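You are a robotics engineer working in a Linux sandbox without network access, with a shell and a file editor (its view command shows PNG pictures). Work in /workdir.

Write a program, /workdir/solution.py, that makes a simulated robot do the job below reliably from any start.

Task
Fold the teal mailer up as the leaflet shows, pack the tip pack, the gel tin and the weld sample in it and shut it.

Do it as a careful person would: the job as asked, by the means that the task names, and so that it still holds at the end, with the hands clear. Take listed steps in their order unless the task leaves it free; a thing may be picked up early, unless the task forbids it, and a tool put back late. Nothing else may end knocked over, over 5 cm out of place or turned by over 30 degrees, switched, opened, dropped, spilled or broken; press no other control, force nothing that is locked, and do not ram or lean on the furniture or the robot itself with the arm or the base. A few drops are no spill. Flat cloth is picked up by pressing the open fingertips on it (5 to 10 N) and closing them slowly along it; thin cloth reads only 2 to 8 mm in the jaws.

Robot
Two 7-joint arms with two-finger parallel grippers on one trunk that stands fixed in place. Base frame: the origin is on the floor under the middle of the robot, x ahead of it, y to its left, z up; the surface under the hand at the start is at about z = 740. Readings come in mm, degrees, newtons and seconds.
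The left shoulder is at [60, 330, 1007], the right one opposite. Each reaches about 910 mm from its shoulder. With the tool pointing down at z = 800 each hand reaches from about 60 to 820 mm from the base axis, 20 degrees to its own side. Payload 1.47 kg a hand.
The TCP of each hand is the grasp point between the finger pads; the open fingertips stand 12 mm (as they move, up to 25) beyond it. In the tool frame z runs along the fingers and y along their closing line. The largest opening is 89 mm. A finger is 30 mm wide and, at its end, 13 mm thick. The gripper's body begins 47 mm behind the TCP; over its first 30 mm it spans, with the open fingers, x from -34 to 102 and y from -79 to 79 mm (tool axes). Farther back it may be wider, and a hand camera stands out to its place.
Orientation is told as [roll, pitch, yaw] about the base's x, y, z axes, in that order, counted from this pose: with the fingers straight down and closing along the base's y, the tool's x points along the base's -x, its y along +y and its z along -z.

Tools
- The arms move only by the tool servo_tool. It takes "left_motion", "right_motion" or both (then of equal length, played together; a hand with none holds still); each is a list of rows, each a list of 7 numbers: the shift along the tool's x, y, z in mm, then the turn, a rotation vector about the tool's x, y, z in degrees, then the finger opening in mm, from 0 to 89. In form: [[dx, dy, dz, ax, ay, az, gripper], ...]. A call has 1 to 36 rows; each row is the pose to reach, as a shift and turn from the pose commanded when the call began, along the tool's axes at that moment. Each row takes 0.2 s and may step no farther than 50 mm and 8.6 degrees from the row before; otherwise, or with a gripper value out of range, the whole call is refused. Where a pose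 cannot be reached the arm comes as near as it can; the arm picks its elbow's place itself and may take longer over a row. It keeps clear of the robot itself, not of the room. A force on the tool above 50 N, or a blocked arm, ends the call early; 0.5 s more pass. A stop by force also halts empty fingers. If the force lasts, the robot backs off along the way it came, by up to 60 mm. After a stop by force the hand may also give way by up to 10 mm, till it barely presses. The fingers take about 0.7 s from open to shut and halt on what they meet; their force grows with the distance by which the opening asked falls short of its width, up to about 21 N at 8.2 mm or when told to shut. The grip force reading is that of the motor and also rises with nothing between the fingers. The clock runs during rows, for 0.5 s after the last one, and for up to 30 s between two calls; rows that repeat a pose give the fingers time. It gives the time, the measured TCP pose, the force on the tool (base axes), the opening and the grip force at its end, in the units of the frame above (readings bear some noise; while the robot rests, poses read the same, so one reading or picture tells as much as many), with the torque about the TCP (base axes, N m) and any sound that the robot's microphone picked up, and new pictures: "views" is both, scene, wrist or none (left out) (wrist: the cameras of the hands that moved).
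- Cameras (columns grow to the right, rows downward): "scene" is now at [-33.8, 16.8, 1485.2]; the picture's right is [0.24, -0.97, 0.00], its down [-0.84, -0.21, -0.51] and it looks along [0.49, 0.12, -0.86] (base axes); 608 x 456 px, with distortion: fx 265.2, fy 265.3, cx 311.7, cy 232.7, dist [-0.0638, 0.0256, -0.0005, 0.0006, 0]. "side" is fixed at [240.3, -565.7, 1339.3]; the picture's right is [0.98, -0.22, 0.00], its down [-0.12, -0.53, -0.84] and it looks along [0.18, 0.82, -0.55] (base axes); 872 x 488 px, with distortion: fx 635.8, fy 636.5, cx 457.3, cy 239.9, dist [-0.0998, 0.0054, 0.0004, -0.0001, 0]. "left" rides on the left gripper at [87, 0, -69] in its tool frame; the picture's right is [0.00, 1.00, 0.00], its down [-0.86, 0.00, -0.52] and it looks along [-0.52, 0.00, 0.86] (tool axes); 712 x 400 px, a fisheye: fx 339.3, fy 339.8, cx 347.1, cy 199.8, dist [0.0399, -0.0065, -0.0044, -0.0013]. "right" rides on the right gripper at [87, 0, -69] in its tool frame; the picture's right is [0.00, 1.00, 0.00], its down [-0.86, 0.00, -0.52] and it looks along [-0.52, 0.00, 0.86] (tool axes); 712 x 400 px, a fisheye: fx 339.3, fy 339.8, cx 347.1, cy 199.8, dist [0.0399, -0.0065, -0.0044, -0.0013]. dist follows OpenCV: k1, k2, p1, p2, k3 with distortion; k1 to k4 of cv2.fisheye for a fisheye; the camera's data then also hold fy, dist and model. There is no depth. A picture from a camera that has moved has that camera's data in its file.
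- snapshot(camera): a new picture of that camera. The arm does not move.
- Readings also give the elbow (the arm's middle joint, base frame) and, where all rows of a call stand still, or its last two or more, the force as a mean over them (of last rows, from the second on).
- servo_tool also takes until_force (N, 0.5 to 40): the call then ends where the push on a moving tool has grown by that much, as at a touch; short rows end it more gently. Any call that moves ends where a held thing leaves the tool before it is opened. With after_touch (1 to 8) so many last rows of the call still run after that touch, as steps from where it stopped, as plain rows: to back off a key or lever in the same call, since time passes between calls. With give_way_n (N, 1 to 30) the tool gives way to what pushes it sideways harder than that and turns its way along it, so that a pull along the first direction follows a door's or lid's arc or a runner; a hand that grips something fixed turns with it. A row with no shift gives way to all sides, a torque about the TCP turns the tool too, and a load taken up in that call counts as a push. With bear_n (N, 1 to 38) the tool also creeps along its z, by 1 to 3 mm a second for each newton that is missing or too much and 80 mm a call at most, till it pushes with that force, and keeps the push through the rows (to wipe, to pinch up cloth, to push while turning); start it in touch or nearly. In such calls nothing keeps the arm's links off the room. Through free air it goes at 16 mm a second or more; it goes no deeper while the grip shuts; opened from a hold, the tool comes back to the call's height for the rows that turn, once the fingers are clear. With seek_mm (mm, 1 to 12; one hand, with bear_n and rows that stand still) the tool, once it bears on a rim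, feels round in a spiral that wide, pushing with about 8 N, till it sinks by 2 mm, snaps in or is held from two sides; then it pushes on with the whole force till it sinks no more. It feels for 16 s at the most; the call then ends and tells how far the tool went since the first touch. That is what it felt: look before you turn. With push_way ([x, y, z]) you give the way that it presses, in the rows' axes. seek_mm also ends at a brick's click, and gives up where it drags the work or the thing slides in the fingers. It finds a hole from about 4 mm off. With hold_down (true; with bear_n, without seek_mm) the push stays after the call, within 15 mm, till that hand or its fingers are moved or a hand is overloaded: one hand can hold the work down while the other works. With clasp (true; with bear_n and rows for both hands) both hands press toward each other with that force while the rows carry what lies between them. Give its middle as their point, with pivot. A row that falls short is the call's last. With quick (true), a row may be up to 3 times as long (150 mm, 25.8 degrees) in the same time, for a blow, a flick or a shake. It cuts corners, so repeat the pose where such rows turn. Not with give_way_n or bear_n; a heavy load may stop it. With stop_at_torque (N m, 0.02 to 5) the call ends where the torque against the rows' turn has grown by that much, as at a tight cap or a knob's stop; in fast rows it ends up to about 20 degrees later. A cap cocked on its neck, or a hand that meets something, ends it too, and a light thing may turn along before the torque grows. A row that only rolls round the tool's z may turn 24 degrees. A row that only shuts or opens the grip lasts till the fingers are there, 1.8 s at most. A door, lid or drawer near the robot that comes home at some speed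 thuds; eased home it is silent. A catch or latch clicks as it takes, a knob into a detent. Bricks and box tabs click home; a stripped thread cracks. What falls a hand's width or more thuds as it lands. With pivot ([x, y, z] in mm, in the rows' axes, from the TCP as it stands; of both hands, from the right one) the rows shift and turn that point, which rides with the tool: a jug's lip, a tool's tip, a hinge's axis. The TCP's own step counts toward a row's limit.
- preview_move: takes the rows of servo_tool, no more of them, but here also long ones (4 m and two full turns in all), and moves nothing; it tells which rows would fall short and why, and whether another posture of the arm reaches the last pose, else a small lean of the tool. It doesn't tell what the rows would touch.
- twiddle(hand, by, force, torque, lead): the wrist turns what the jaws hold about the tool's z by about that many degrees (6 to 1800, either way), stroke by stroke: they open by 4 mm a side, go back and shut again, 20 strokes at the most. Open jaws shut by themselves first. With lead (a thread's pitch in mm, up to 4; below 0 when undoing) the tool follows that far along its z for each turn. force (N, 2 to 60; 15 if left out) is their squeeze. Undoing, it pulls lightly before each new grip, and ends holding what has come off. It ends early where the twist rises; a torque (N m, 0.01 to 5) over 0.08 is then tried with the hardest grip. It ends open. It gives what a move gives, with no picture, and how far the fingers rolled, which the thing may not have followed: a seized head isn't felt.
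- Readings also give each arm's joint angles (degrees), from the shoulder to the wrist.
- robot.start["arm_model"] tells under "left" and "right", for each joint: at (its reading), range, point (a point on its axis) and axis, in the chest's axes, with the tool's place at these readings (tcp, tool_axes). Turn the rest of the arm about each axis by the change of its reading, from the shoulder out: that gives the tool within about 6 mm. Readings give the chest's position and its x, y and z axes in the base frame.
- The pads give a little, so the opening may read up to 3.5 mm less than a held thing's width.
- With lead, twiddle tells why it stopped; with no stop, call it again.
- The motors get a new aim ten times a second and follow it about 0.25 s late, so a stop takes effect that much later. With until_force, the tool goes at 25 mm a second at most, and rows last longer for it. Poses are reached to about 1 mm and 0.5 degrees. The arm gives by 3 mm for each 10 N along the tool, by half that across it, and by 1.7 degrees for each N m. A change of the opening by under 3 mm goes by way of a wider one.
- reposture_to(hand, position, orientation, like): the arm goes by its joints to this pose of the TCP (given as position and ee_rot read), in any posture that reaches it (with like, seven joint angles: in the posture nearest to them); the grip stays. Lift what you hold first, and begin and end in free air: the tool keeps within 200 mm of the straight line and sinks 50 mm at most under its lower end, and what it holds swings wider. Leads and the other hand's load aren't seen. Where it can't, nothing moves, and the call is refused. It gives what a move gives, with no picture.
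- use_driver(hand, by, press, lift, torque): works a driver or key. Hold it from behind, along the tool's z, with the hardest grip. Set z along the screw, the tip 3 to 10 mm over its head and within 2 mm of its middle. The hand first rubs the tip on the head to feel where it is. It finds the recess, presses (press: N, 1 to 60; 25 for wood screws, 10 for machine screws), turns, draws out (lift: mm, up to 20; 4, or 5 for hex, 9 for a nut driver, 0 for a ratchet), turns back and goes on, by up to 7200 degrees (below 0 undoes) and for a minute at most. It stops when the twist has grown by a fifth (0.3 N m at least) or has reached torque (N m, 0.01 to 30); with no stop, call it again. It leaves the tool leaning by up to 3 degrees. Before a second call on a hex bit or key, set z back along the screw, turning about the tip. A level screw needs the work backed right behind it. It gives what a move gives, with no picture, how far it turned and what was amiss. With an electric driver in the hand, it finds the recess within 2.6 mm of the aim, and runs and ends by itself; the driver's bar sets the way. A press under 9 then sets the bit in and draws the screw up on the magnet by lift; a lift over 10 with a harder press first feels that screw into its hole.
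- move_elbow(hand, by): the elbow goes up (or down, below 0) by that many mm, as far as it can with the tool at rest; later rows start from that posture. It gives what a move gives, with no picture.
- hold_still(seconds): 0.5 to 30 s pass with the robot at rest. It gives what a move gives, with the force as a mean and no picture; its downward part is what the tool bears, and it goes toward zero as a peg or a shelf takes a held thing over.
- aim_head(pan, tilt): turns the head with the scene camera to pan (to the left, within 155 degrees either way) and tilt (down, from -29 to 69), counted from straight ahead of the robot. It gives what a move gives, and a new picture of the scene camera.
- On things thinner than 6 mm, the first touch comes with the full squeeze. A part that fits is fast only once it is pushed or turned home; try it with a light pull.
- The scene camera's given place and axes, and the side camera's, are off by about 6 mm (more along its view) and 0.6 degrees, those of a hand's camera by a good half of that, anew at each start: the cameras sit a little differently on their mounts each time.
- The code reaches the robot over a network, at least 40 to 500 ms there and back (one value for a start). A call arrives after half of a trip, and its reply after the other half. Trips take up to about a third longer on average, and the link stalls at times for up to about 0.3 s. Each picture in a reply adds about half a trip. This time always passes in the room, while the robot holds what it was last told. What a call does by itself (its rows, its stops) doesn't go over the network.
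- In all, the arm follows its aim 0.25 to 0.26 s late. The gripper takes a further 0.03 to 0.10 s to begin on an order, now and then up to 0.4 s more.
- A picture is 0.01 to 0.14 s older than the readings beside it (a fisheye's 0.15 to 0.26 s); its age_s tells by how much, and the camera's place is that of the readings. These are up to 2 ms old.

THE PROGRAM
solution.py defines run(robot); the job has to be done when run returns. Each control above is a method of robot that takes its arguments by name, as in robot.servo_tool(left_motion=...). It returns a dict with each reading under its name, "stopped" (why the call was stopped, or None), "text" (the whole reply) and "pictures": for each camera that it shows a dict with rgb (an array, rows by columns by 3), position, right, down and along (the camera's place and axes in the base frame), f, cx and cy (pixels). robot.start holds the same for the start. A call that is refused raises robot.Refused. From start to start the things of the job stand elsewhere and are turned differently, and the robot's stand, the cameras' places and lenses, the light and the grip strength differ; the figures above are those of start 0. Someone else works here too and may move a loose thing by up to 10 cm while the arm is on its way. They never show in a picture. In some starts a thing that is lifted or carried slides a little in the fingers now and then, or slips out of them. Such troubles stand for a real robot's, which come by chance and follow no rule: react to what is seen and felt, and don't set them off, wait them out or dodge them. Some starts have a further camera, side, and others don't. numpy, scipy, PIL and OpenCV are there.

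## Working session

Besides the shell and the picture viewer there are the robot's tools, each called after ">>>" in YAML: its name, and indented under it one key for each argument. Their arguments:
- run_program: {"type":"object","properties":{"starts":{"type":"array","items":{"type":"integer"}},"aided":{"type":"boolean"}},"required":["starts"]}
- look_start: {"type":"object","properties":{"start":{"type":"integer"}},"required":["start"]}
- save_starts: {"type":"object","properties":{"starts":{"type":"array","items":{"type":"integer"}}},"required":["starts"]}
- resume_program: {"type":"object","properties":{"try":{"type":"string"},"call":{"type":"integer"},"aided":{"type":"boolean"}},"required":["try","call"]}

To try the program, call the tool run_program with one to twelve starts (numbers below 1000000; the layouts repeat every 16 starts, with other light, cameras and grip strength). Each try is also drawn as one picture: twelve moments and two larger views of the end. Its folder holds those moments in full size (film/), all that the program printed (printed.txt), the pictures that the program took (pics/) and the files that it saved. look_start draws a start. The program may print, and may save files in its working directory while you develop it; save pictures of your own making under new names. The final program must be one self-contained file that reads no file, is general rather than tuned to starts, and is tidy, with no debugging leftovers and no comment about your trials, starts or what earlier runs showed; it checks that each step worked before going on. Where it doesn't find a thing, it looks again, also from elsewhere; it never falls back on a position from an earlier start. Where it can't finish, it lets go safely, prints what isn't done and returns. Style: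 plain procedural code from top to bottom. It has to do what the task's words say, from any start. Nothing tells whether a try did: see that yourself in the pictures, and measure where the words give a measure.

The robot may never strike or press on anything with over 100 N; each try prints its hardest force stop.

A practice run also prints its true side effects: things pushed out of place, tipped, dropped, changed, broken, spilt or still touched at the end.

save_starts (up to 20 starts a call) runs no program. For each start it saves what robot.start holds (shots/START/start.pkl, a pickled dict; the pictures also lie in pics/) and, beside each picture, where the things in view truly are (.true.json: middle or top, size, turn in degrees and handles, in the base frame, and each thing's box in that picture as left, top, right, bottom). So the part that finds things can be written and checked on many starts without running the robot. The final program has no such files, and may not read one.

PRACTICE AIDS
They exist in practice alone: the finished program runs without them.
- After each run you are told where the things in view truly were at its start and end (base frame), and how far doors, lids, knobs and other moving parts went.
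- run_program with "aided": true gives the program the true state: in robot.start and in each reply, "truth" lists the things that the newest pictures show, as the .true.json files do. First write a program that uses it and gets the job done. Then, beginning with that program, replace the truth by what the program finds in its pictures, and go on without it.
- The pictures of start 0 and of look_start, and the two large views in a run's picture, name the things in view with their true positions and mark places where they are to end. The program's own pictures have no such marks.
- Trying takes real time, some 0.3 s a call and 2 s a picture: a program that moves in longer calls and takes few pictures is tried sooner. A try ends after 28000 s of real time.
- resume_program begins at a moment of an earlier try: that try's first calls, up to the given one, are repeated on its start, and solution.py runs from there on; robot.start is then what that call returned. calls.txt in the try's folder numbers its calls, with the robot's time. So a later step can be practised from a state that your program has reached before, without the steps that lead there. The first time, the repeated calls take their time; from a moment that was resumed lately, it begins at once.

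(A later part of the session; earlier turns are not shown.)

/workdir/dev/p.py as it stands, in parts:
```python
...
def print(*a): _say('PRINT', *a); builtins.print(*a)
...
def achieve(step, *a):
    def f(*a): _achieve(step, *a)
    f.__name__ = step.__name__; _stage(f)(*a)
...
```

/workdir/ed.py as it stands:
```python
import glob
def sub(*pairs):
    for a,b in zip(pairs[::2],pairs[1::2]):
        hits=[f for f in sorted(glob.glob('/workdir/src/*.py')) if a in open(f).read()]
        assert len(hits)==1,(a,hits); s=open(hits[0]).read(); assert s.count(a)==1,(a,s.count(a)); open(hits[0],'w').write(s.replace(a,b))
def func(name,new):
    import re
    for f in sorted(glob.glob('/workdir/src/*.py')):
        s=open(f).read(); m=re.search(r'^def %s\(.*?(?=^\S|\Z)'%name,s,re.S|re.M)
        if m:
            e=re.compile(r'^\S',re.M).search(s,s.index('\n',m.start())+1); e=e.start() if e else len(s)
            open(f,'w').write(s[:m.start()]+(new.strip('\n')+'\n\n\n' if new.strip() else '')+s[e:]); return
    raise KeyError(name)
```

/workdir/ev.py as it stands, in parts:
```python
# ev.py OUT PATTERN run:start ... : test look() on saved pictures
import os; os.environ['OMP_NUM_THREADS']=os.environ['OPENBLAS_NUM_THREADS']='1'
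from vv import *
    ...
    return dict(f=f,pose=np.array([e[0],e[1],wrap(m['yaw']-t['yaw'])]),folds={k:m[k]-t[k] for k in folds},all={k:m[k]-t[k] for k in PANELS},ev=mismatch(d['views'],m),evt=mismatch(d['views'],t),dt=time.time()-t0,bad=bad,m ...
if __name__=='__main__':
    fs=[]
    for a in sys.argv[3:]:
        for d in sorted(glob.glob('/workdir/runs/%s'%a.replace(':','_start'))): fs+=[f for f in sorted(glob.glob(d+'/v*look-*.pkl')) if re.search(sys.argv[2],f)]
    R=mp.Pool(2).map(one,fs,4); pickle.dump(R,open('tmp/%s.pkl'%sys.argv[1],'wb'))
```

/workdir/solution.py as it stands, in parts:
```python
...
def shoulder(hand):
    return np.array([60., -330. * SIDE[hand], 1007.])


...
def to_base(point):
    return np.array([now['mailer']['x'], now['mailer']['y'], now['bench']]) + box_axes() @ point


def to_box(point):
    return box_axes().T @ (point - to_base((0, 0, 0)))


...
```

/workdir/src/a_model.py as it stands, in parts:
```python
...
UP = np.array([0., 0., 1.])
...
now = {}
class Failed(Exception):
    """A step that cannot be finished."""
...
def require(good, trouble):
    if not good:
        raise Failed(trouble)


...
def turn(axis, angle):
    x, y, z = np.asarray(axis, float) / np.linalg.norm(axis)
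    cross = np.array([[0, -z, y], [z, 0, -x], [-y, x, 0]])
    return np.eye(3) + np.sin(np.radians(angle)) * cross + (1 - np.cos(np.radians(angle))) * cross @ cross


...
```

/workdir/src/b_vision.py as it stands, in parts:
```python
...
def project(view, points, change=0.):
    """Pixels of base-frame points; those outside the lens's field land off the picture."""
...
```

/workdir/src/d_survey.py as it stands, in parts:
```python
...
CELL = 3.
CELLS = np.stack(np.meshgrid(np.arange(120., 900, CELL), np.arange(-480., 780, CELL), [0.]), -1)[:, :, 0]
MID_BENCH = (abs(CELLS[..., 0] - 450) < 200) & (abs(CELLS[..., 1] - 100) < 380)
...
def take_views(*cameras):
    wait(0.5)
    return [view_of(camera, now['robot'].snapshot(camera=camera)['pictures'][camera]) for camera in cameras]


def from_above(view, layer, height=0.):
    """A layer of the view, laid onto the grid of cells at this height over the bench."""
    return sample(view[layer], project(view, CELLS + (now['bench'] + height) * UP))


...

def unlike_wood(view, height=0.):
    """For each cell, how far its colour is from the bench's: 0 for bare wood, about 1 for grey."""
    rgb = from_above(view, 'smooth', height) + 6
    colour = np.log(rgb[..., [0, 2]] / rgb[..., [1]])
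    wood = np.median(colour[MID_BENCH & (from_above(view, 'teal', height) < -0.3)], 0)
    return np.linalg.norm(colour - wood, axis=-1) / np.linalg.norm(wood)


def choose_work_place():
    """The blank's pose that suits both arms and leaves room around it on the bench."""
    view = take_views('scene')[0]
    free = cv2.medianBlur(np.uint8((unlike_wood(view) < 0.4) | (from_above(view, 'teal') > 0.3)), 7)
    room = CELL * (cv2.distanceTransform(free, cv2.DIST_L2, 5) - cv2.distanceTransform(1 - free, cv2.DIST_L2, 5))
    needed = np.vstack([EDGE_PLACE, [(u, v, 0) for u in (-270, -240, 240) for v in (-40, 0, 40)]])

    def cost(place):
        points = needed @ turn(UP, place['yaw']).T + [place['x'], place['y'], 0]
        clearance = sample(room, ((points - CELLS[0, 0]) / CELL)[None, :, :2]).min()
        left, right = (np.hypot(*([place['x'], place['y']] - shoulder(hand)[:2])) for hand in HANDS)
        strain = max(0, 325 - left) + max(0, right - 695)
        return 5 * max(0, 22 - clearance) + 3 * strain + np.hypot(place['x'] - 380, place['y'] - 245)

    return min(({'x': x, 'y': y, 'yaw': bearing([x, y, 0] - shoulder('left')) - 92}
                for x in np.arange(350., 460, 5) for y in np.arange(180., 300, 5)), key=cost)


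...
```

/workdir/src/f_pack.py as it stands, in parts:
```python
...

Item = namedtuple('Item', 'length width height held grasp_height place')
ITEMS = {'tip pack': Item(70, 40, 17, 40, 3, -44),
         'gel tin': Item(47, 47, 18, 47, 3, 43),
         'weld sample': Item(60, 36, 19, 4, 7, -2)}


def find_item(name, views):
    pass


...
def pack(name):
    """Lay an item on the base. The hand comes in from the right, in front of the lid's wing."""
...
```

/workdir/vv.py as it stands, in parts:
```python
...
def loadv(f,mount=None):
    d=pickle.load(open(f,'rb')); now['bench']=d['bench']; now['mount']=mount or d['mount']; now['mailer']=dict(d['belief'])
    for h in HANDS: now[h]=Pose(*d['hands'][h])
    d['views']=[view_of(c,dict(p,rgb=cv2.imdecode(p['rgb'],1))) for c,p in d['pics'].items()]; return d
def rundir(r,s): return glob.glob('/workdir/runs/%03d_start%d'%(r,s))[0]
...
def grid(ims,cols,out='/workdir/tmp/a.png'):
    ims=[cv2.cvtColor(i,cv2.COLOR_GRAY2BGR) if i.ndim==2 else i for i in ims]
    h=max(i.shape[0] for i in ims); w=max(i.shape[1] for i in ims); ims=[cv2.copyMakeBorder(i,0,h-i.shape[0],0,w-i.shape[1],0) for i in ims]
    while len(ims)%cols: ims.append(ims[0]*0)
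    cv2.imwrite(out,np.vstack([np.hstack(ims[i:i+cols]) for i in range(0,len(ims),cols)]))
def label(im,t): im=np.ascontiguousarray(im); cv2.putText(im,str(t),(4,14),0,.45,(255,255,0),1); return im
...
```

View /workdir/tmp/a.png

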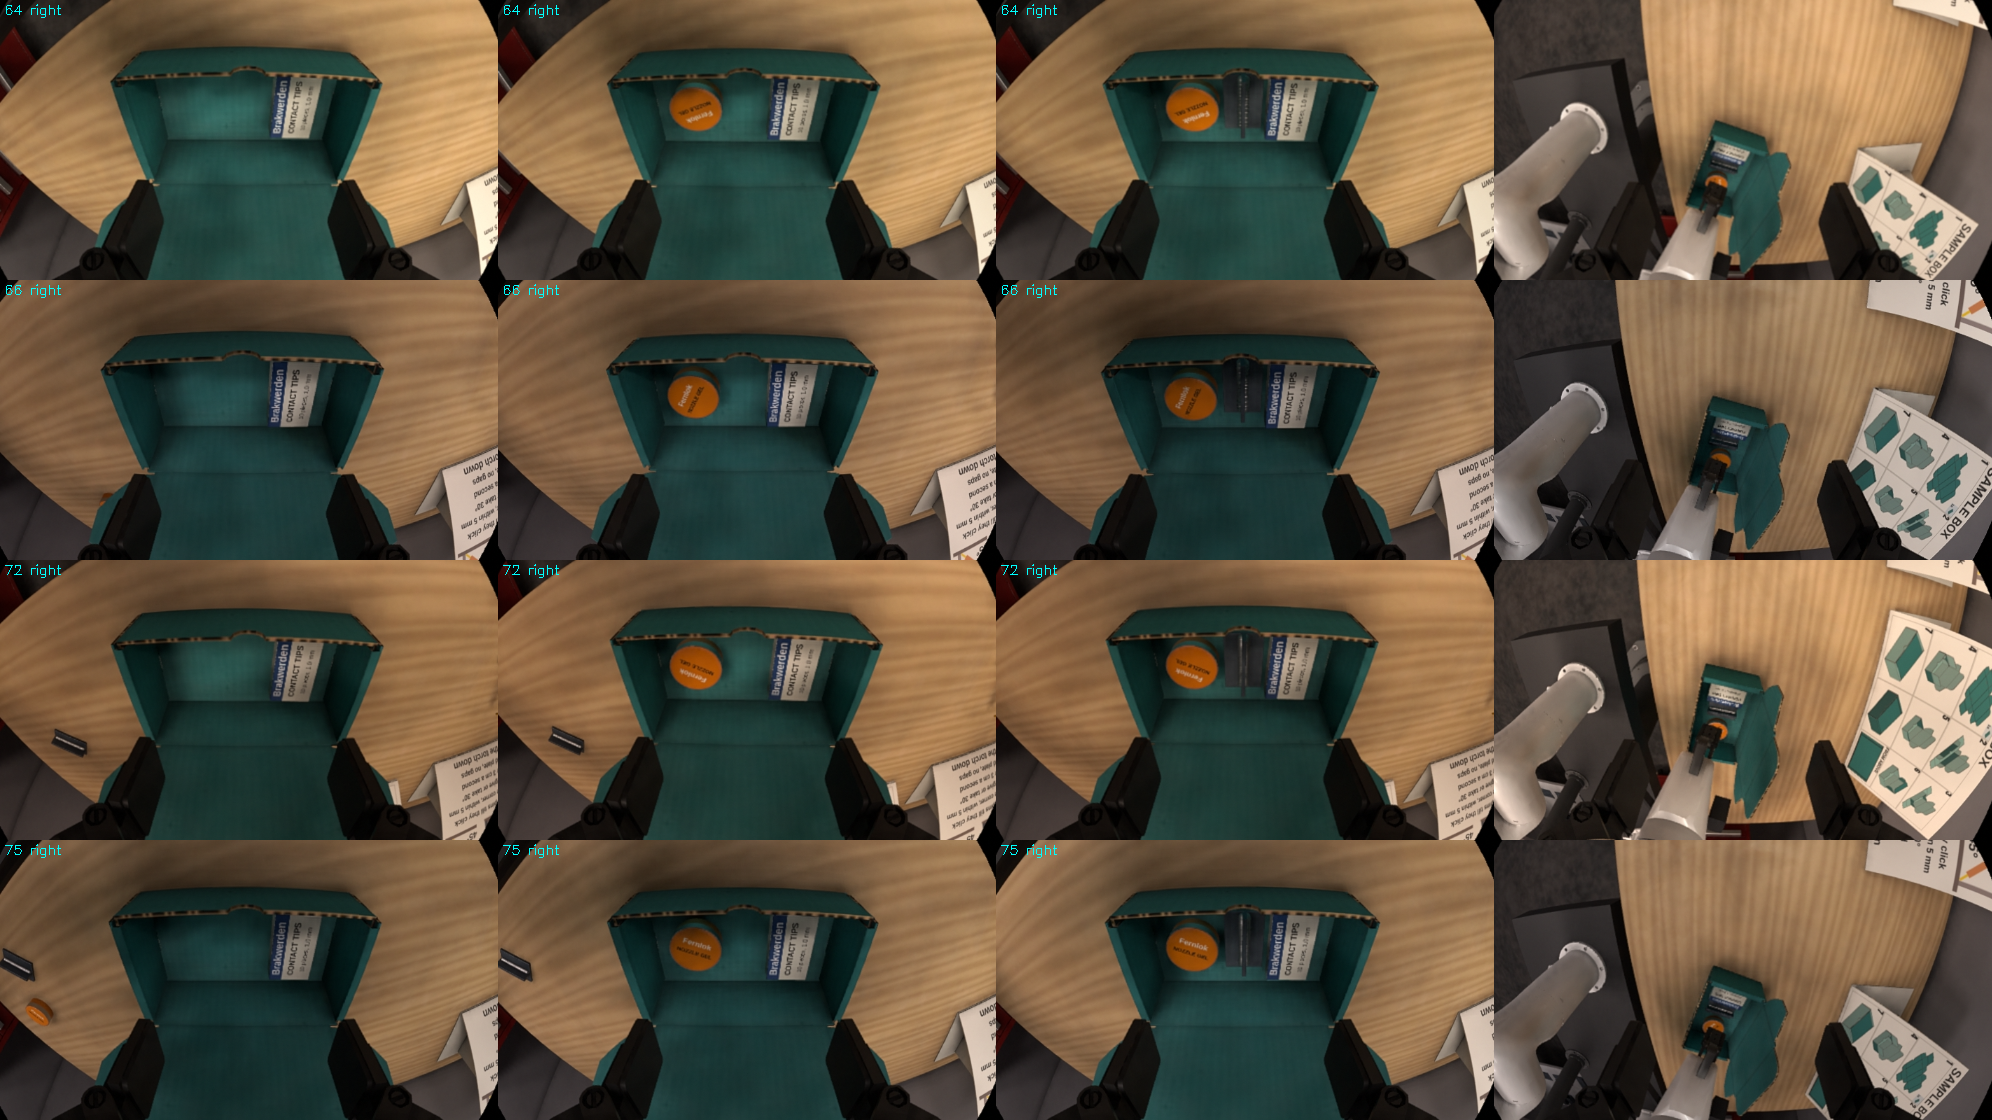

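```bash
cd /workdir; cat > t1.py <<'E'
from ed import *
func('unlike_wood','''
def colours(view, height=0.):
    """For each cell, its warmth (0 for grey, 1 for bare wood, over 2 for orange) and its brightness against the wood's."""
    rgb = from_above(view, 'smooth', height) + 6
    colour = np.log(rgb[..., [0, 2]] / rgb[..., [1]])
    bare = MID_BENCH & (from_above(view, 'teal', height) < -0.3)
    require(bare.any(), 'the bench is not to be seen')
    wood = np.median(colour[bare], 0)
    return colour @ wood / (wood @ wood), rgb[..., 1] / np.median(rgb[bare, 1])
''')
sub("(unlike_wood(view) < 0.4)","(abs(colours(view)[0] - 1) < 0.4)")
sub("""Item = namedtuple('Item', 'length width height held grasp_height place')
ITEMS = {'tip pack': Item(70, 40, 17, 40, 3, -44),
         'gel tin': Item(47, 47, 18, 47, 3, 43),
         'weld sample': Item(60, 36, 19, 4, 7, -2)}
""","""# An item's face is what shows from above. `held` is its width in the fingers, `place` its u in the box.
Item = namedtuple('Item', 'length width face_height colour held grasp_height place')
ITEMS = {'tip pack': Item(70, 40, 17, 'pale', 40, 3, -44),
         'gel tin': Item(45, 45, 18, 'orange', 47, 3, 43),
         'weld sample': Item(60, 36, 6, 'dark', 4, 7, -2)}
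""")
func('find_item','''
def match_item(item, view, allowed):
    """The best score of the item's face, with bare bench around it, among the allowed cells; and its x, y and yaw."""
    warmth, brightness = colours(view, item.face_height)
    teal = from_above(view, 'teal', item.face_height) > 0.6
    grey = np.clip((0.75 - warmth) / 0.25, 0, 1)
    face_map = np.float32({'orange': np.clip((warmth - 1.3) / 0.4, 0, 1),
                           'pale': grey * ((brightness > 0.95) | (warmth < -0.5) & ~teal),
                           'dark': grey * (brightness < 0.95) * (brightness > 0.15) * ~teal}[item.colour])
    bare = np.float32((abs(warmth - 1) < 0.4) | teal)
    offsets = CELL * np.stack(np.meshgrid(np.arange(-18, 19), np.arange(-18, 19), [0]), -1)[:, :, 0]
    best = (0, None)
    for yaw in np.arange(0., 180, 3):
        along, across, _ = np.moveaxis(abs(offsets @ turn(UP, yaw)), -1, 0)
        outside = np.maximum(along - item.length / 2, across - item.width / 2)
        if item.length == item.width:
            outside = np.hypot(along, across) - item.width / 2
        inside, ring = np.clip(0.5 - outside / CELL, 0, 1), np.clip(2 - abs(outside - 9) / CELL, 0, 1)
        score = allowed * cv2.filter2D(face_map, -1, inside / inside.sum()) * cv2.filter2D(bare, -1, ring / ring.sum()) ** 2
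        if score.max() > best[0]:
            best = (score.max(), np.r_[CELLS.reshape(-1, 3)[score.argmax(), :2], yaw])
    return best


def find_item(name, cameras, near=None):
    """The item's x, y and yaw from the first of the cameras that shows it well."""
    allowed = np.linalg.norm((CELLS - shoulder('right'))[..., :2], axis=-1) < 800
    if near is not None:
        allowed &= np.linalg.norm(CELLS[..., :2] - near[:2], axis=-1) < 130
    for camera in cameras:
        score, found = match_item(ITEMS[name], take_views(camera)[0], allowed)
        if score > 0.4:
            return found
    raise Failed(f'the {name} is not to be seen')
''')
E
python3 t1.py; cat > evi.py <<'E'
import os; os.environ['OMP_NUM_THREADS']=os.environ['OPENBLAS_NUM_THREADS']='1'
from vv import *
import multiprocessing as mp
cv2.setNumThreads(1)
def one(f):
    d=loadv(f); out=[]
    for v in d['views']:
        if v['camera']=='left': continue
        close=len(d['views'])==1 and v['camera']=='right'
        for n,it in ITEMS.items():
            t=d['truth'].get(n)
            if not t: continue
            c=np.array(t['centre'],float); inbox=np.hypot(*to_box(c)[:2])<90
            if close and np.hypot(*(c-now['right'].tcp)[:2])>45: continue
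            al=np.linalg.norm((CELLS - shoulder('right'))[..., :2], axis=-1) < 800
            if close: al&=np.linalg.norm(CELLS[..., :2] - c[:2], axis=-1) < 130
            s,p=match_item(it,v,al); s2,p2=match_item(it,v,al&(np.linalg.norm(CELLS[..., :2] - c[:2], axis=-1) >35))
            if p is None: p=np.zeros(3)
            e=now['right'].axes.T@[*(p[:2]-c[:2]),0]
            out.append((n,'close' if close else v['camera'],inbox,s,s2,e[0],e[1],0 if n=='gel tin' else (p[2]-t['yaw']+90)%180-90,f[14:35],p2))
    return out
if __name__=='__main__':
    fs=[]
    for a in sys.argv[1:]:
      for d0 in sorted(glob.glob('/workdir/runs/%s'%a.replace(':','_start'))):
        p=sorted(glob.glob(d0+'/v*pick*.pkl')); fs+=p or sorted(glob.glob(d0+'/v*park-achieve.pkl'))[-1:]
    R=sum(mp.Pool(2).map(one,fs),[]); G={}
    for r in R: G.setdefault(r[:3],[]).append(r)
    np.set_printoptions(precision=2)
    for k,rs in sorted(G.items()):
        a=np.array([r[3:8] for r in rs]); print(k,len(a),'min',a.min(0),'med',np.median(a,0),'max',a.max(0))
    for r in R:
        if not r[2] and (r[3]<.55 or r[4]>.3 or np.hypot(r[5],r[6])>7 or abs(r[7])>8): print(r[:2],np.array(r[3:8]),r[8:])
E
time python3 evi.py '06[124]:*'
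```

```text
('gel tin', 'close', np.False_) 7 min [ 0.88  0.09  0.58 -0.84  0.  ] med [0.89 0.12 1.6  1.05 0.  ] max [0.91 0.16 2.71 1.97 0.  ]
('gel tin', 'right', np.False_) 26 min [  0.19   0.06 -18.01  -3.     0.  ] med [0.7  0.19 3.   1.   0.  ] max [0.85 0.23 4.99 3.01 0.  ]
('gel tin', 'right', np.True_) 6 min [  0.11   0.04 -12.01  -4.     0.  ] med [  0.3    0.08 -10.5   -2.52   0.  ] max [ 0.39  0.1  -6.    0.99  0.  ]
('gel tin', 'scene', np.False_) 26 min [ 0.48  0.16 -4.   -3.02  0.  ] med [ 0.67  0.2  -0.52  1.99  0.  ] max [0.88 0.27 3.98 7.   0.  ]
('gel tin', 'scene', np.True_) 6 min [ 0.53  0.07 -2.   -7.    0.  ] med [ 0.63  0.09 -0.5  -3.5   0.  ] max [ 0.78  0.1   0.01 -2.    0.  ]
('tip pack', 'close', np.False_) 7 min [ 0.84  0.31 -1.2   0.17 -1.  ] med [0.91 0.35 0.87 1.11 0.  ] max [0.94 0.38 1.49 1.89 2.  ]
('tip pack', 'right', np.False_) 19 min [   0.18    0.18 -351.47  -87.99  -77.  ] med [ 0.91  0.88  0.    0.   -1.  ] max [  1.     1.    11.9  285.85  87.  ]
('tip pack', 'right', np.True_) 13 min [   0.3     0.18  -14.   -321.    -84.  ] med [  0.36   0.28   2.98  12.   -77.  ] max [  0.43   0.43 257.56  19.    41.  ]
('tip pack', 'scene', np.False_) 19 min [   0.73    0.37 -526.98   -0.    -56.  ] med [ 0.87  0.76 -3.04  4.76  0.  ] max [  1.     1.     1.99 281.03  68.  ]
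('tip pack', 'scene', np.True_) 13 min [ 0.44  0.35 -4.   -2.01 -3.  ] med [ 0.54  0.39 -2.    0.01  0.  ] max [0.78 0.42 2.   3.01 1.  ]
('weld sample', 'close', np.False_) 6 min [ 0.39  0.23 -1.07  0.36 -3.  ] med [0.77 0.31 0.56 2.04 0.5 ] max [0.94 0.35 1.97 3.56 3.  ]
('weld sample', 'right', np.False_) 32 min [ 0.88  0.3  -1.   -3.   -2.  ] med [0.94 0.4  2.   0.   0.  ] max [0.98 0.6  3.   3.02 2.  ]
('weld sample', 'scene', np.False_) 32 min [ 0.77  0.28 -4.01 -0.01 -4.  ] med [ 0.92  0.31 -1.    2.    0.  ] max [0.98 0.48 2.   4.   2.  ]
('tip pack', 'scene') [0.85 0.79 1.   1.   0.  ] ('061_start32/v0535_par', array([339.,  63., 147.]))
('tip pack', 'right') [   0.93    0.93 -277.89  -62.48   87.  ] ('061_start32/v0535_par', array([387., 228.,  72.]))
('weld sample', 'right') [0.94 0.42 1.99 3.   0.  ] ('061_start32/v0535_par', array([441., 204.,  90.]))
('tip pack', 'scene') [   0.92    0.92 -526.98    4.76   68.  ] ('061_start34/v0542_par', array([438., 375.,  75.]))
('gel tin', 'scene') [ 0.48  0.2   3.98 -3.02  0.  ] ('061_start34/v0542_par', array([495., -39.,   0.]))
('weld sample', 'scene') [ 0.96  0.33  1.02  2.99 -1.  ] ('061_start34/v0542_par', array([432., 126., 174.]))
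('tip pack', 'right') [ 0.91  0.9   1.01  1.99 -1.  ] ('061_start34/v0542_par', array([321.,  39., 162.]))
('weld sample', 'right') [ 0.96  0.33  1.   -0.01 -1.  ] ('061_start34/v0542_par', array([ 273., -183.,  108.]))
('tip pack', 'scene') [   1.      1.   -351.51  145.77  -27.  ] ('061_start35/v0623_par', array([420., 237.,  75.]))
('weld sample', 'scene') [ 0.94  0.36 -1.01  3.    0.  ] ('061_start35/v0623_par', array([396., 342.,  54.]))
('tip pack', 'right') [   0.96    0.96 -351.47  133.77  -15.  ] ('061_start35/v0623_par', array([432., 237.,  87.]))
('weld sample', 'right') [0.95 0.3  2.   0.01 0.  ] ('061_start35/v0623_par', array([ 435., -129.,  156.]))
('tip pack', 'scene') [ 0.88  0.76 -2.    1.    0.  ] ('062_start48/v0830_par', array([321.,  66., 159.]))
('weld sample', 'scene') [ 0.86  0.37  2.   -0.    0.  ] ('062_start48/v0830_par', array([375., 342.,  45.]))
('tip pack', 'right') [   0.89    0.89 -103.96   25.18   -9.  ] ('062_start48/v0830_par', array([300.,  54., 156.]))
('weld sample', 'right') [ 0.88  0.6   2.   -0.    0.  ] ('062_start48/v0830_par', array([219., -78.,  90.]))
('tip pack', 'scene') [   0.91    0.91 -192.04   26.68   56.  ] ('062_start49/v0935_par', array([348.,  63., 168.]))
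('gel tin', 'scene') [ 0.66  0.22 -1.01  7.    0.  ] ('062_start49/v0935_par', array([ 378., -219.,    0.]))
('weld sample', 'scene') [ 0.91  0.34 -0.01  4.   -1.  ] ('062_start49/v0935_par', array([441., 156.,   6.]))
('tip pack', 'right') [ 0.93  0.91 -3.   -0.01 -1.  ] ('062_start49/v0935_par', array([336.,  75., 168.]))
('gel tin', 'right') [0.19 0.07 2.   1.   0.  ] ('062_start49/v0935_par', array([ 396., -261.,    0.]))
('weld sample', 'right') [ 0.9   0.32 -0.    1.   -1.  ] ('062_start49/v0935_par', array([ 789., -144.,  177.]))
('tip pack', 'scene') [   0.87    0.87 -241.99  110.    -28.  ] ('062_start50/v0831_par', array([330.,  90., 159.]))
('weld sample', 'scene') [ 0.98  0.33  1.   -0.   -1.  ] ('062_start50/v0831_par', array([420., 168.,  12.]))
('tip pack', 'right') [ 0.93  0.9   1.   -1.   -1.  ] ('062_start50/v0831_par', array([345.,  93.,  66.]))
('weld sample', 'right') [ 0.97  0.34  1.   -0.   -1.  ] ('062_start50/v0831_par', array([ 273., -183.,  105.]))
('tip pack', 'scene') [   0.97    0.97 -241.     92.    -31.  ] ('062_start52/v0777_par', array([342.,  63.,  69.]))
('weld sample', 'scene') [ 0.77  0.46  0.    2.   -1.  ] ('062_start52/v0777_par', array([ 201., -123.,   90.]))
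('tip pack', 'right') [   1.    1. -229.   80.  -31.] ('062_start52/v0777_par', array([354.,  51.,  69.]))
('gel tin', 'right') [  0.23   0.08 -18.     1.     0.  ] ('062_start52/v0777_par', array([ 417., -267.,    0.]))
('weld sample', 'right') [ 0.97  0.38  0.    2.   -1.  ] ('062_start52/v0777_par', array([225., -96., 105.]))
('tip pack', 'scene') [ 0.83  0.76 -1.   -0.   -1.  ] ('062_start54/v0907_par', array([330.,  63., 171.]))
('weld sample', 'scene') [ 0.93  0.31 -1.01  3.   -1.  ] ('062_start54/v0907_par', array([438., -96., 177.]))
('tip pack', 'right') [ 0.93  0.85  2.    0.   -1.  ] ('062_start54/v0907_par', array([336.,  69., 159.]))
('tip pack', 'scene') [  0.86   0.86 -84.48 273.85  56.  ] ('062_start55/v1136_par', array([375.,  54., 162.]))
('weld sample', 'scene') [ 0.89  0.32 -4.    1.99  0.  ] ('062_start55/v1136_par', array([477., 141.,   3.]))
('tip pack', 'right') [  0.88   0.88 -84.5  285.85  53.  ] ('062_start55/v1136_par', array([363.,  54., 159.]))
('weld sample', 'right') [0.95 0.33 2.   2.   0.  ] ('062_start55/v1136_par', array([543., -84.,  60.]))
('tip pack', 'scene') [  0.74   0.74  -3.04 281.03 -56.  ] ('062_start56/v0793_par', array([342., 102., 165.]))
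('gel tin', 'scene') [ 0.49  0.25 -0.02 -3.    0.  ] ('062_start56/v0793_par', array([606., -57.,   0.]))
('weld sample', 'scene') [ 0.97  0.32 -1.    0.01 -2.  ] ('062_start56/v0793_par', array([420., -57.,  42.]))
('tip pack', 'right') [  0.53   0.53  11.9  271.92 -77.  ] ('062_start56/v0793_par', array([351.,  87., 144.]))
('weld sample', 'right') [ 0.95  0.5   2.   -0.01  1.  ] ('062_start56/v0793_par', array([120., 225.,  90.]))
('tip pack', 'scene') [   0.92    0.92 -195.     63.    -17.  ] ('062_start58/v0874_par', array([261.,  27., 153.]))
('weld sample', 'scene') [ 0.88  0.36 -1.    3.    1.  ] ('062_start58/v0874_par', array([492., 294.,  45.]))
('tip pack', 'right') [0.96 0.91 0.   0.   1.  ] ('062_start58/v0874_par', array([252.,  30., 150.]))
('gel tin', 'right') [ 0.38  0.1  -3.   -3.    0.  ] ('062_start58/v0874_par', array([ 438., -111.,    0.]))
('weld sample', 'right') [ 0.96  0.32  2.   -0.   -2.  ] ('062_start58/v0874_par', array([792., -12.,  84.]))
('tip pack', 'scene') [ 0.86  0.37 -5.    0.98  0.  ] ('064_start64/v1003_pic', array([705.,  18.,   6.]))
('weld sample', 'scene') [ 0.81  0.31 -4.01  2.99  0.  ] ('064_start64/v1003_pic', array([363., 333.,  81.]))
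('tip pack', 'right') [ 0.85  0.42  1.01 -2.    0.  ] ('064_start64/v1003_pic', array([708.,  27.,  18.]))
('weld sample', 'right') [0.91 0.41 2.   0.01 0.  ] ('064_start64/v1003_pic', array([225., -90., 108.]))
('tip pack', 'close') [0.93 0.37 1.49 1.67 0.  ] ('064_start64/v1015_pic', array([291., -39., 165.]))
('weld sample', 'scene') [ 0.81  0.33 -4.    3.    0.  ] ('064_start64/v1066_pic', array([ 708., -105.,   93.]))
('weld sample', 'right') [ 0.9   0.42  2.   -0.    0.  ] ('064_start64/v1066_pic', array([369., 303.,  75.]))
('weld sample', 'scene') [ 0.81  0.34 -4.01  2.99  0.  ] ('064_start64/v1128_pic', array([ 708., -105.,   93.]))
('weld sample', 'right') [0.9  0.43 2.   0.   0.  ] ('064_start64/v1128_pic', array([369., 303.,  78.]))
('weld sample', 'close') [0.94 0.31 0.54 0.84 0.  ] ('064_start64/v1140_pic', array([558., -60., 150.]))
('tip pack', 'scene') [ 0.76  0.43 -2.    2.   -1.  ] ('064_start66/v0848_pic', array([681., 117.,   6.]))
('gel tin', 'scene') [ 0.5   0.22 -2.    0.    0.  ] ('064_start66/v0848_pic', array([495., -36.,   0.]))
('weld sample', 'scene') [ 0.97  0.31 -2.    0.   -1.  ] ('064_start66/v0848_pic', array([ 258., -114.,  102.]))
('tip pack', 'right') [ 0.87  0.32  1.   -1.   -1.  ] ('064_start66/v0848_pic', array([ 405., -156.,    3.]))
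('weld sample', 'right') [ 0.97  0.37  1.   -0.   -1.  ] ('064_start66/v0848_pic', array([417., 333.,  81.]))
('tip pack', 'close') [ 0.9   0.33  0.87  1.11 -1.  ] ('064_start66/v0855_pic', array([ 405., -156.,    6.]))
('gel tin', 'scene') [ 0.51  0.22 -2.    0.    0.  ] ('064_start66/v0894_pic', array([495., -36.,   0.]))
('weld sample', 'scene') [ 0.97  0.31 -2.    0.   -1.  ] ('064_start66/v0894_pic', array([ 261., -114.,   96.]))
('weld sample', 'right') [ 0.97  0.4   1.   -0.   -1.  ] ('064_start66/v0894_pic', array([375., 285., 162.]))
('weld sample', 'scene') [ 0.97  0.31 -2.   -0.   -1.  ] ('064_start66/v0941_pic', array([ 261., -114.,   96.]))
('weld sample', 'right') [ 0.96  0.38  1.    0.   -1.  ] ('064_start66/v0941_pic', array([375., 285., 159.]))
('weld sample', 'close') [ 0.94  0.31  1.97  0.36 -1.  ] ('064_start66/v0949_pic', array([ 261., -114.,   93.]))
('tip pack', 'scene') [   1.      1.   -246.34  126.29  -34.  ] ('064_start68/v0943_par', array([309.,  69.,  66.]))
('weld sample', 'scene') [ 0.87  0.48  0.01  2.   -1.  ] ('064_start68/v0943_par', array([ 714., -120.,   93.]))
('tip pack', 'right') [   1.      1.   -231.44  108.21  -31.  ] ('064_start68/v0943_par', array([327.,  54.,  69.]))
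('gel tin', 'right') [  0.23   0.07 -18.01  -1.91   0.  ] ('064_start68/v0943_par', array([ 417., -267.,    0.]))
('weld sample', 'right') [ 0.95  0.33 -0.01 -1.   -1.  ] ('064_start68/v0943_par', array([405., 390., 174.]))
('tip pack', 'scene') [ 0.76  0.4  -2.01  5.   -2.  ] ('064_start72/v0961_pic', array([720., 105.,   0.]))
('tip pack', 'right') [  0.18   0.18   4.15 -87.99  37.  ] ('064_start72/v0961_pic', array([711.,  93.,  78.]))
('weld sample', 'right') [0.91 0.57 2.   0.   1.  ] ('064_start72/v0961_pic', array([216., -78.,  90.]))
('tip pack', 'close') [0.84 0.31 0.1  1.41 1.  ] ('064_start72/v0970_pic', array([648., 123.,  51.]))
('weld sample', 'right') [ 0.9   0.55 -1.    0.01 -2.  ] ('064_start72/v1019_pic', array([216., -54.,  90.]))
('weld sample', 'right') [ 0.91  0.56  2.   -0.    1.  ] ('064_start72/v1079_pic', array([216., -78.,  90.]))
('tip pack', 'scene') [ 0.92  0.39 -3.    1.01  2.  ] ('064_start73/v1040_pic', array([663.,  21.,  93.]))
('tip pack', 'right') [ 0.88  0.34 -0.01 -2.   -1.  ] ('064_start73/v1040_pic', array([315., -45.,   6.]))
('weld sample', 'right') [ 0.89  0.3   2.   -1.01  1.  ] ('064_start73/v1040_pic', array([408., 294.,  72.]))
('tip pack', 'close') [0.93 0.37 0.98 0.17 2.  ] ('064_start73/v1052_pic', array([246., -57.,  15.]))
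('weld sample', 'right') [0.89 0.41 2.   2.   1.  ] ('064_start73/v1100_pic', array([378., 288.,  75.]))
('weld sample', 'right') [ 0.9  0.4  2.  -1.   1. ] ('064_start73/v1158_pic', array([378., 288.,  75.]))
('weld sample', 'close') [0.94 0.35 0.1  1.41 1.  ] ('064_start73/v1169_pic', array([ 636., -126.,  162.]))
('tip pack', 'scene') [ 0.85  0.39 -2.01  1.99  0.  ] ('064_start75/v0833_pic', array([663.,  27.,   3.]))
('weld sample', 'scene') [0.95 0.34 0.98 3.01 0.  ] ('064_start75/v0833_pic', array([363., 318.,  45.]))
('tip pack', 'right') [ 0.86  0.42 -1.99 -1.01  0.  ] ('064_start75/v0833_pic', array([660.,  39.,  21.]))
('weld sample', 'right') [ 0.94  0.32  1.02 -2.99  0.  ] ('064_start75/v0833_pic', array([ 795., -117.,    0.]))
('tip pack', 'close') [ 0.85  0.32 -1.2   1.89  0.  ] ('064_start75/v0843_pic', array([ 285., -180.,   21.]))
('weld sample', 'scene') [ 0.95  0.31 -2.   -0.    0.  ] ('064_start75/v0880_pic', array([354., 285.,  69.]))
('weld sample', 'right') [ 0.94  0.46  1.01 -3.    0.  ] ('064_start75/v0880_pic', array([369., 291.,  75.]))
('weld sample', 'scene') [0.95 0.31 0.99 3.   0.  ] ('064_start75/v0928_pic', array([354., 285.,  72.]))
('weld sample', 'right') [ 0.94  0.46  1.01 -3.    0.  ] ('064_start75/v0928_pic', array([369., 291.,  75.]))
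('weld sample', 'close') [ 0.39  0.24  1.71  2.66 -3.  ] ('064_start75/v0935_pic', array([ 165., -147.,   30.]))
('tip pack', 'scene') [0.73 0.41 1.99 1.01 1.  ] ('064_start77/v0937_pic', array([660.,  48., 177.]))
('weld sample', 'scene') [ 0.96  0.31 -0.01  1.    0.  ] ('064_start77/v0937_pic', array([246., -54.,  63.]))
('weld sample', 'right') [0.93 0.34 2.99 1.02 0.  ] ('064_start77/v0937_pic', array([414., 336.,  78.]))
('tip pack', 'close') [0.91 0.38 1.39 0.27 1.  ] ('064_start77/v0948_pic', array([531., -39., 141.]))
('weld sample', 'scene') [0.96 0.31 0.   1.   0.  ] ('064_start77/v0992_pic', array([246., -54.,  63.]))
('weld sample', 'right') [0.92 0.4  3.   0.99 0.  ] ('064_start77/v0992_pic', array([372., 297., 159.]))
('weld sample', 'scene') [0.96 0.31 0.   1.   0.  ] ('064_start77/v1045_pic', array([246., -54.,  63.]))
('weld sample', 'right') [0.91 0.4  3.   0.99 0.  ] ('064_start77/v1045_pic', array([372., 294., 159.]))
('weld sample', 'close') [ 0.54  0.35 -1.07  3.44  3.  ] ('064_start77/v1053_pic', array([ 237., -150.,   48.]))
('tip pack', 'scene') [ 0.89  0.37 -2.01  3.    0.  ] ('064_start79/v1019_pic', array([729.,  18.,   0.]))
('gel tin', 'scene') [0.54 0.26 1.   2.   0.  ] ('064_start79/v1019_pic', array([585., -36.,   0.]))
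('weld sample', 'scene') [ 0.84  0.36 -0.01  3.   -4.  ] ('064_start79/v1019_pic', array([399., 366.,  66.]))
('tip pack', 'right') [ 0.93  0.34  1.    0.   -3.  ] ('064_start79/v1019_pic', array([324., -48.,  48.]))
('weld sample', 'right') [ 0.93  0.42  2.99  3.01 -1.  ] ('064_start79/v1019_pic', array([216., -60.,  90.]))
('tip pack', 'close') [ 0.94  0.35 -0.7   0.71  0.  ] ('064_start79/v1028_pic', array([375.,   3.,  42.]))
('gel tin', 'scene') [ 0.54  0.26 -2.03  4.99  0.  ] ('064_start79/v1075_pic', array([585., -36.,   0.]))
('weld sample', 'right') [0.91 0.43 2.98 3.02 2.  ] ('064_start79/v1075_pic', array([213., -66.,  90.]))
real	5m12.947s
user	9m7.976s
sys	0m8.802s
```

```bash
cd /workdir; cat > t1.py <<'E'
from vv import *
ims=[]
L=[(f,'gel tin') for f in (rundir(62,49)+'/v0935_park-achieve.pkl',rundir(62,52)+'/v0777_park-achieve.pkl',rundir(62,58)+'/v0874_park-achieve.pkl',rundir(64,75)+'/v0833_pick-pack.pkl')]+[(rundir(64,75)+'/v0935_pick-pack.pkl','weld sample'),(rundir(64,77)+'/v1053_pick-pack.pkl','weld sample')]
for s in (64,66,72,73,75,77):
    L.append((sorted(glob.glob(rundir(64,s)+'/v*pick-pack.pkl'))[3],'gel tin'))
for f,n in L:
    d=loadv(f); v=[v for v in d['views'] if v['camera']=='right'][0]; c=np.array(d['truth'][n]['centre'],float); p=project(v,c[None])[0]
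    im=cv2.getRectSubPix(v['rgb'][:,:,::-1].copy(),(130,130),tuple(float(x) for x in p)); w,b=colours(v,18); i,j=((c-CELLS[0,0])[:2]/CELL).astype(int)
    ims.append(label(cv2.resize(im,None,fx=2,fy=2),'w %.1f b %.1f'%(np.median(w[j-4:j+5,i-4:i+5]),np.median(b[j-4:j+5,i-4:i+5]))))
grid(ims,6)
E
python3 t1.py
```

```text
(no output)
```

View /workdir/tmp/a.png

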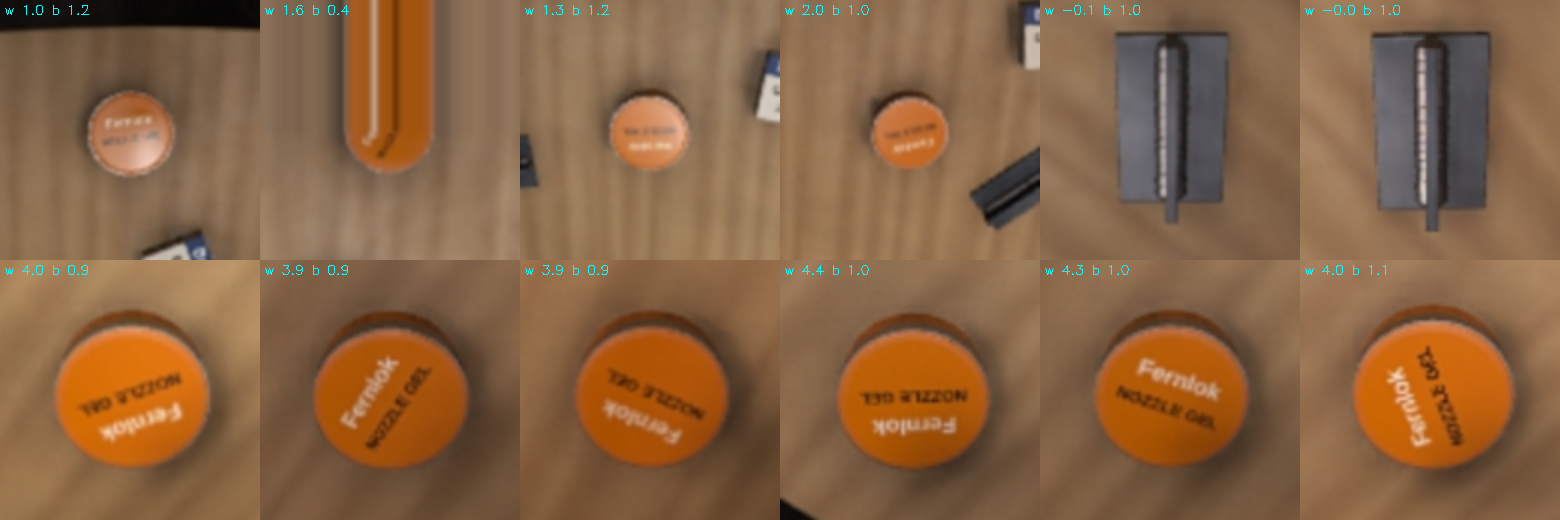

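```bash
cd /workdir; cat > t1.py <<'E'
from ed import *
func('colours','''
def colours(view, height=0.):
    """For each cell, its warmth (0 for grey), brightness and redness, all of which are 1 on bare wood."""
    rgb = from_above(view, 'smooth', height) + 6
    colour, redness = np.log(rgb[..., [0, 2]] / rgb[..., [1]]), rgb[..., 0] - rgb[..., 1]
    bare = MID_BENCH & (from_above(view, 'teal', height) < -0.3)
    require(bare.any(), 'the bench is not to be seen')
    wood = np.median(colour[bare], 0)
    return colour @ wood / (wood @ wood), rgb[..., 1] / np.median(rgb[bare, 1]), redness / np.median(redness[bare])
''')
sub("""    warmth, brightness = colours(view, item.face_height)
    teal = from_above(view, 'teal', item.face_height) > 0.6
    grey = np.clip((0.75 - warmth) / 0.25, 0, 1)
    face_map = np.float32({'orange': np.clip((warmth - 1.3) / 0.4, 0, 1),
                           'pale': grey * ((brightness > 0.95) | (warmth < -0.5) & ~teal),
                           'dark': grey * (brightness < 0.95) * (brightness > 0.15) * ~teal}[item.colour])
    bare = np.float32((abs(warmth - 1) < 0.4) | teal)
""","""    warmth, brightness, redness = colours(view, item.face_height)
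    teal = from_above(view, 'teal', item.face_height) > 0.6
    grey = np.clip((0.75 - warmth) / 0.25, 0, 1) * (brightness > 0.2) * ~teal
    face_map = np.float32({'orange': np.clip(2 * redness - 2.8, 0, 1), 'grey': grey,
                           'white': grey * ((brightness > 0.95) | (warmth < -0.5))}[item.colour])
    bare = np.float32((abs(warmth - 1) < 0.5) | teal)
""","'pale', 40","'white', 40","6, 'dark', 4","6, 'grey', 4",
"for yaw in np.arange(0., 180, 3):","for yaw in np.arange(0., 180, 3 if item.length > item.width else 180):",
"np.arange(-18, 19), np.arange(-18, 19)","np.arange(-19, 20), np.arange(-19, 20)","abs(outside - 9)","abs(outside - 11)",
"inside / inside.sum())","np.float32(inside / inside.sum()))")
sub("""        inside, ring = np.clip(0.5 - outside / CELL, 0, 1), np.clip(2 - abs(outside - 11) / CELL, 0, 1)
        score = allowed * cv2.filter2D(face_map, -1, np.float32(inside / inside.sum())) * cv2.filter2D(bare, -1, ring / ring.sum()) ** 2
""","""        inside, ring = np.float32(np.clip([0.5 - outside / CELL, 2 - abs(outside - 11) / CELL], 0, 1))
        score = allowed * cv2.filter2D(face_map, -1, inside / inside.sum()) * cv2.filter2D(bare, -1, ring / ring.sum()) ** 2
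""",
"""    allowed = np.linalg.norm((CELLS - shoulder('right'))[..., :2], axis=-1) < 800
""","""    allowed = (cells_near(shoulder('right'), 800) if near is None else cells_near(near, 130)) & ~cells_near(to_base((0, 0, 0)), 90)
""","""    if near is not None:
        allowed &= np.linalg.norm(CELLS[..., :2] - near[:2], axis=-1) < 130
""","","def find_item(","""def cells_near(place, distance):
    return np.linalg.norm(CELLS[..., :2] - place[:2], axis=-1) < distance


def find_item(""")
s=open('evi.py').read()
s=s.replace("            al=np.l","            if inbox or (n=='weld sample' and np.hypot(*to_box(np.array(d['truth']['tip pack']['centre']))[:2])>90): continue\n            al=np.l").replace("            s,p=match","            al&=~cells_near(to_base((0,0,0)),90)\n            s,p=match").replace("r[3]<.55 or r[4]>.3","r[3]<.5 or r[4]>r[3]-.2")
open('evi.py','w').write(s)
E
python3 t1.py; time python3 evi.py '06[124]:*' | head -40
```

```text
('gel tin', 'close', np.False_) 7 min [ 0.91  0.08 -0.85 -0.82  0.  ] med [ 0.95  0.09  0.58 -0.07  0.  ] max [0.97 0.1  1.41 1.97 0.  ]
('gel tin', 'right', np.False_) 26 min [  0.21   0.07 -21.01  -1.89   0.  ] med [0.84 0.09 2.5  1.   0.  ] max [0.99 0.12 4.02 3.01 0.  ]
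('gel tin', 'scene', np.False_) 26 min [ 0.54  0.04 -4.    0.    0.  ] med [ 0.88  0.11 -1.5   3.    0.  ] max [0.98 0.13 2.01 7.   0.  ]
('tip pack', 'close', np.False_) 7 min [ 0.84  0.32 -1.2   0.17 -1.  ] med [0.91 0.36 0.87 1.11 0.  ] max [0.94 0.39 1.49 1.89 2.  ]
('tip pack', 'right', np.False_) 19 min [  0.21   0.21  -3.   -84.99  -1.  ] med [ 0.91  0.36  0.   -0.99  0.  ] max [ 0.96  0.46 10.18 25.93 73.  ]
('tip pack', 'scene', np.False_) 19 min [ 0.83  0.39 -4.99 -2.02 -2.  ] med [ 0.89  0.43 -1.01  1.    0.  ] max [0.94 0.46 4.01 5.99 4.  ]
('weld sample', 'close', np.False_) 6 min [ 0.94  0.3  -0.63 -0.78 -1.  ] med [0.95 0.36 0.32 0.57 0.  ] max [0.96 0.48 1.97 1.41 1.  ]
('weld sample', 'right', np.False_) 13 min [ 0.86  0.55 -1.   -3.   -2.  ] med [0.9  0.66 2.   0.   0.  ] max [0.97 0.82 3.   3.02 2.  ]
('weld sample', 'scene', np.False_) 13 min [ 0.81  0.53 -4.01 -0.   -1.  ] med [ 0.92  0.54 -1.    2.    0.  ] max [0.97 0.65 0.99 3.01 2.  ]
('gel tin', 'scene') [ 0.89  0.12 -1.01  7.    0.  ] ('062_start49/v0935_par', array([ 378., -219.,    0.]))
('gel tin', 'right') [  0.22   0.08 -21.     1.     0.  ] ('062_start52/v0777_par', array([ 390., -267.,    0.]))
('tip pack', 'right') [ 0.25  0.25 10.18 25.93 73.  ] ('062_start56/v0793_par', array([606.,  66., 117.]))
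('gel tin', 'right') [  0.21   0.07 -21.01  -1.89   0.  ] ('064_start68/v0943_par', array([ 417., -267.,    0.]))
('tip pack', 'right') [  0.21   0.21   4.15 -84.99  25.  ] ('064_start72/v0961_pic', array([708.,  93.,  66.]))
('weld sample', 'right') [ 0.9   0.79 -1.    0.01 -2.  ] ('064_start72/v1019_pic', array([648., 210.,  75.]))
('weld sample', 'right') [ 0.91  0.82  2.   -0.    1.  ] ('064_start72/v1079_pic', array([645., 213.,  78.]))
('weld sample', 'right') [0.93 0.76 2.   2.   1.  ] ('064_start73/v1100_pic', array([123., 216.,  21.]))
('weld sample', 'right') [ 0.89  0.77  1.01 -3.    0.  ] ('064_start75/v0928_pic', array([147., 174., 171.]))
('weld sample', 'scene') [ 0.84  0.65 -0.02  3.    2.  ] ('064_start79/v1075_pic', array([ 276., -480.,    0.]))
real	2m5.747s
user	3m48.174s
sys	0m6.692s
```

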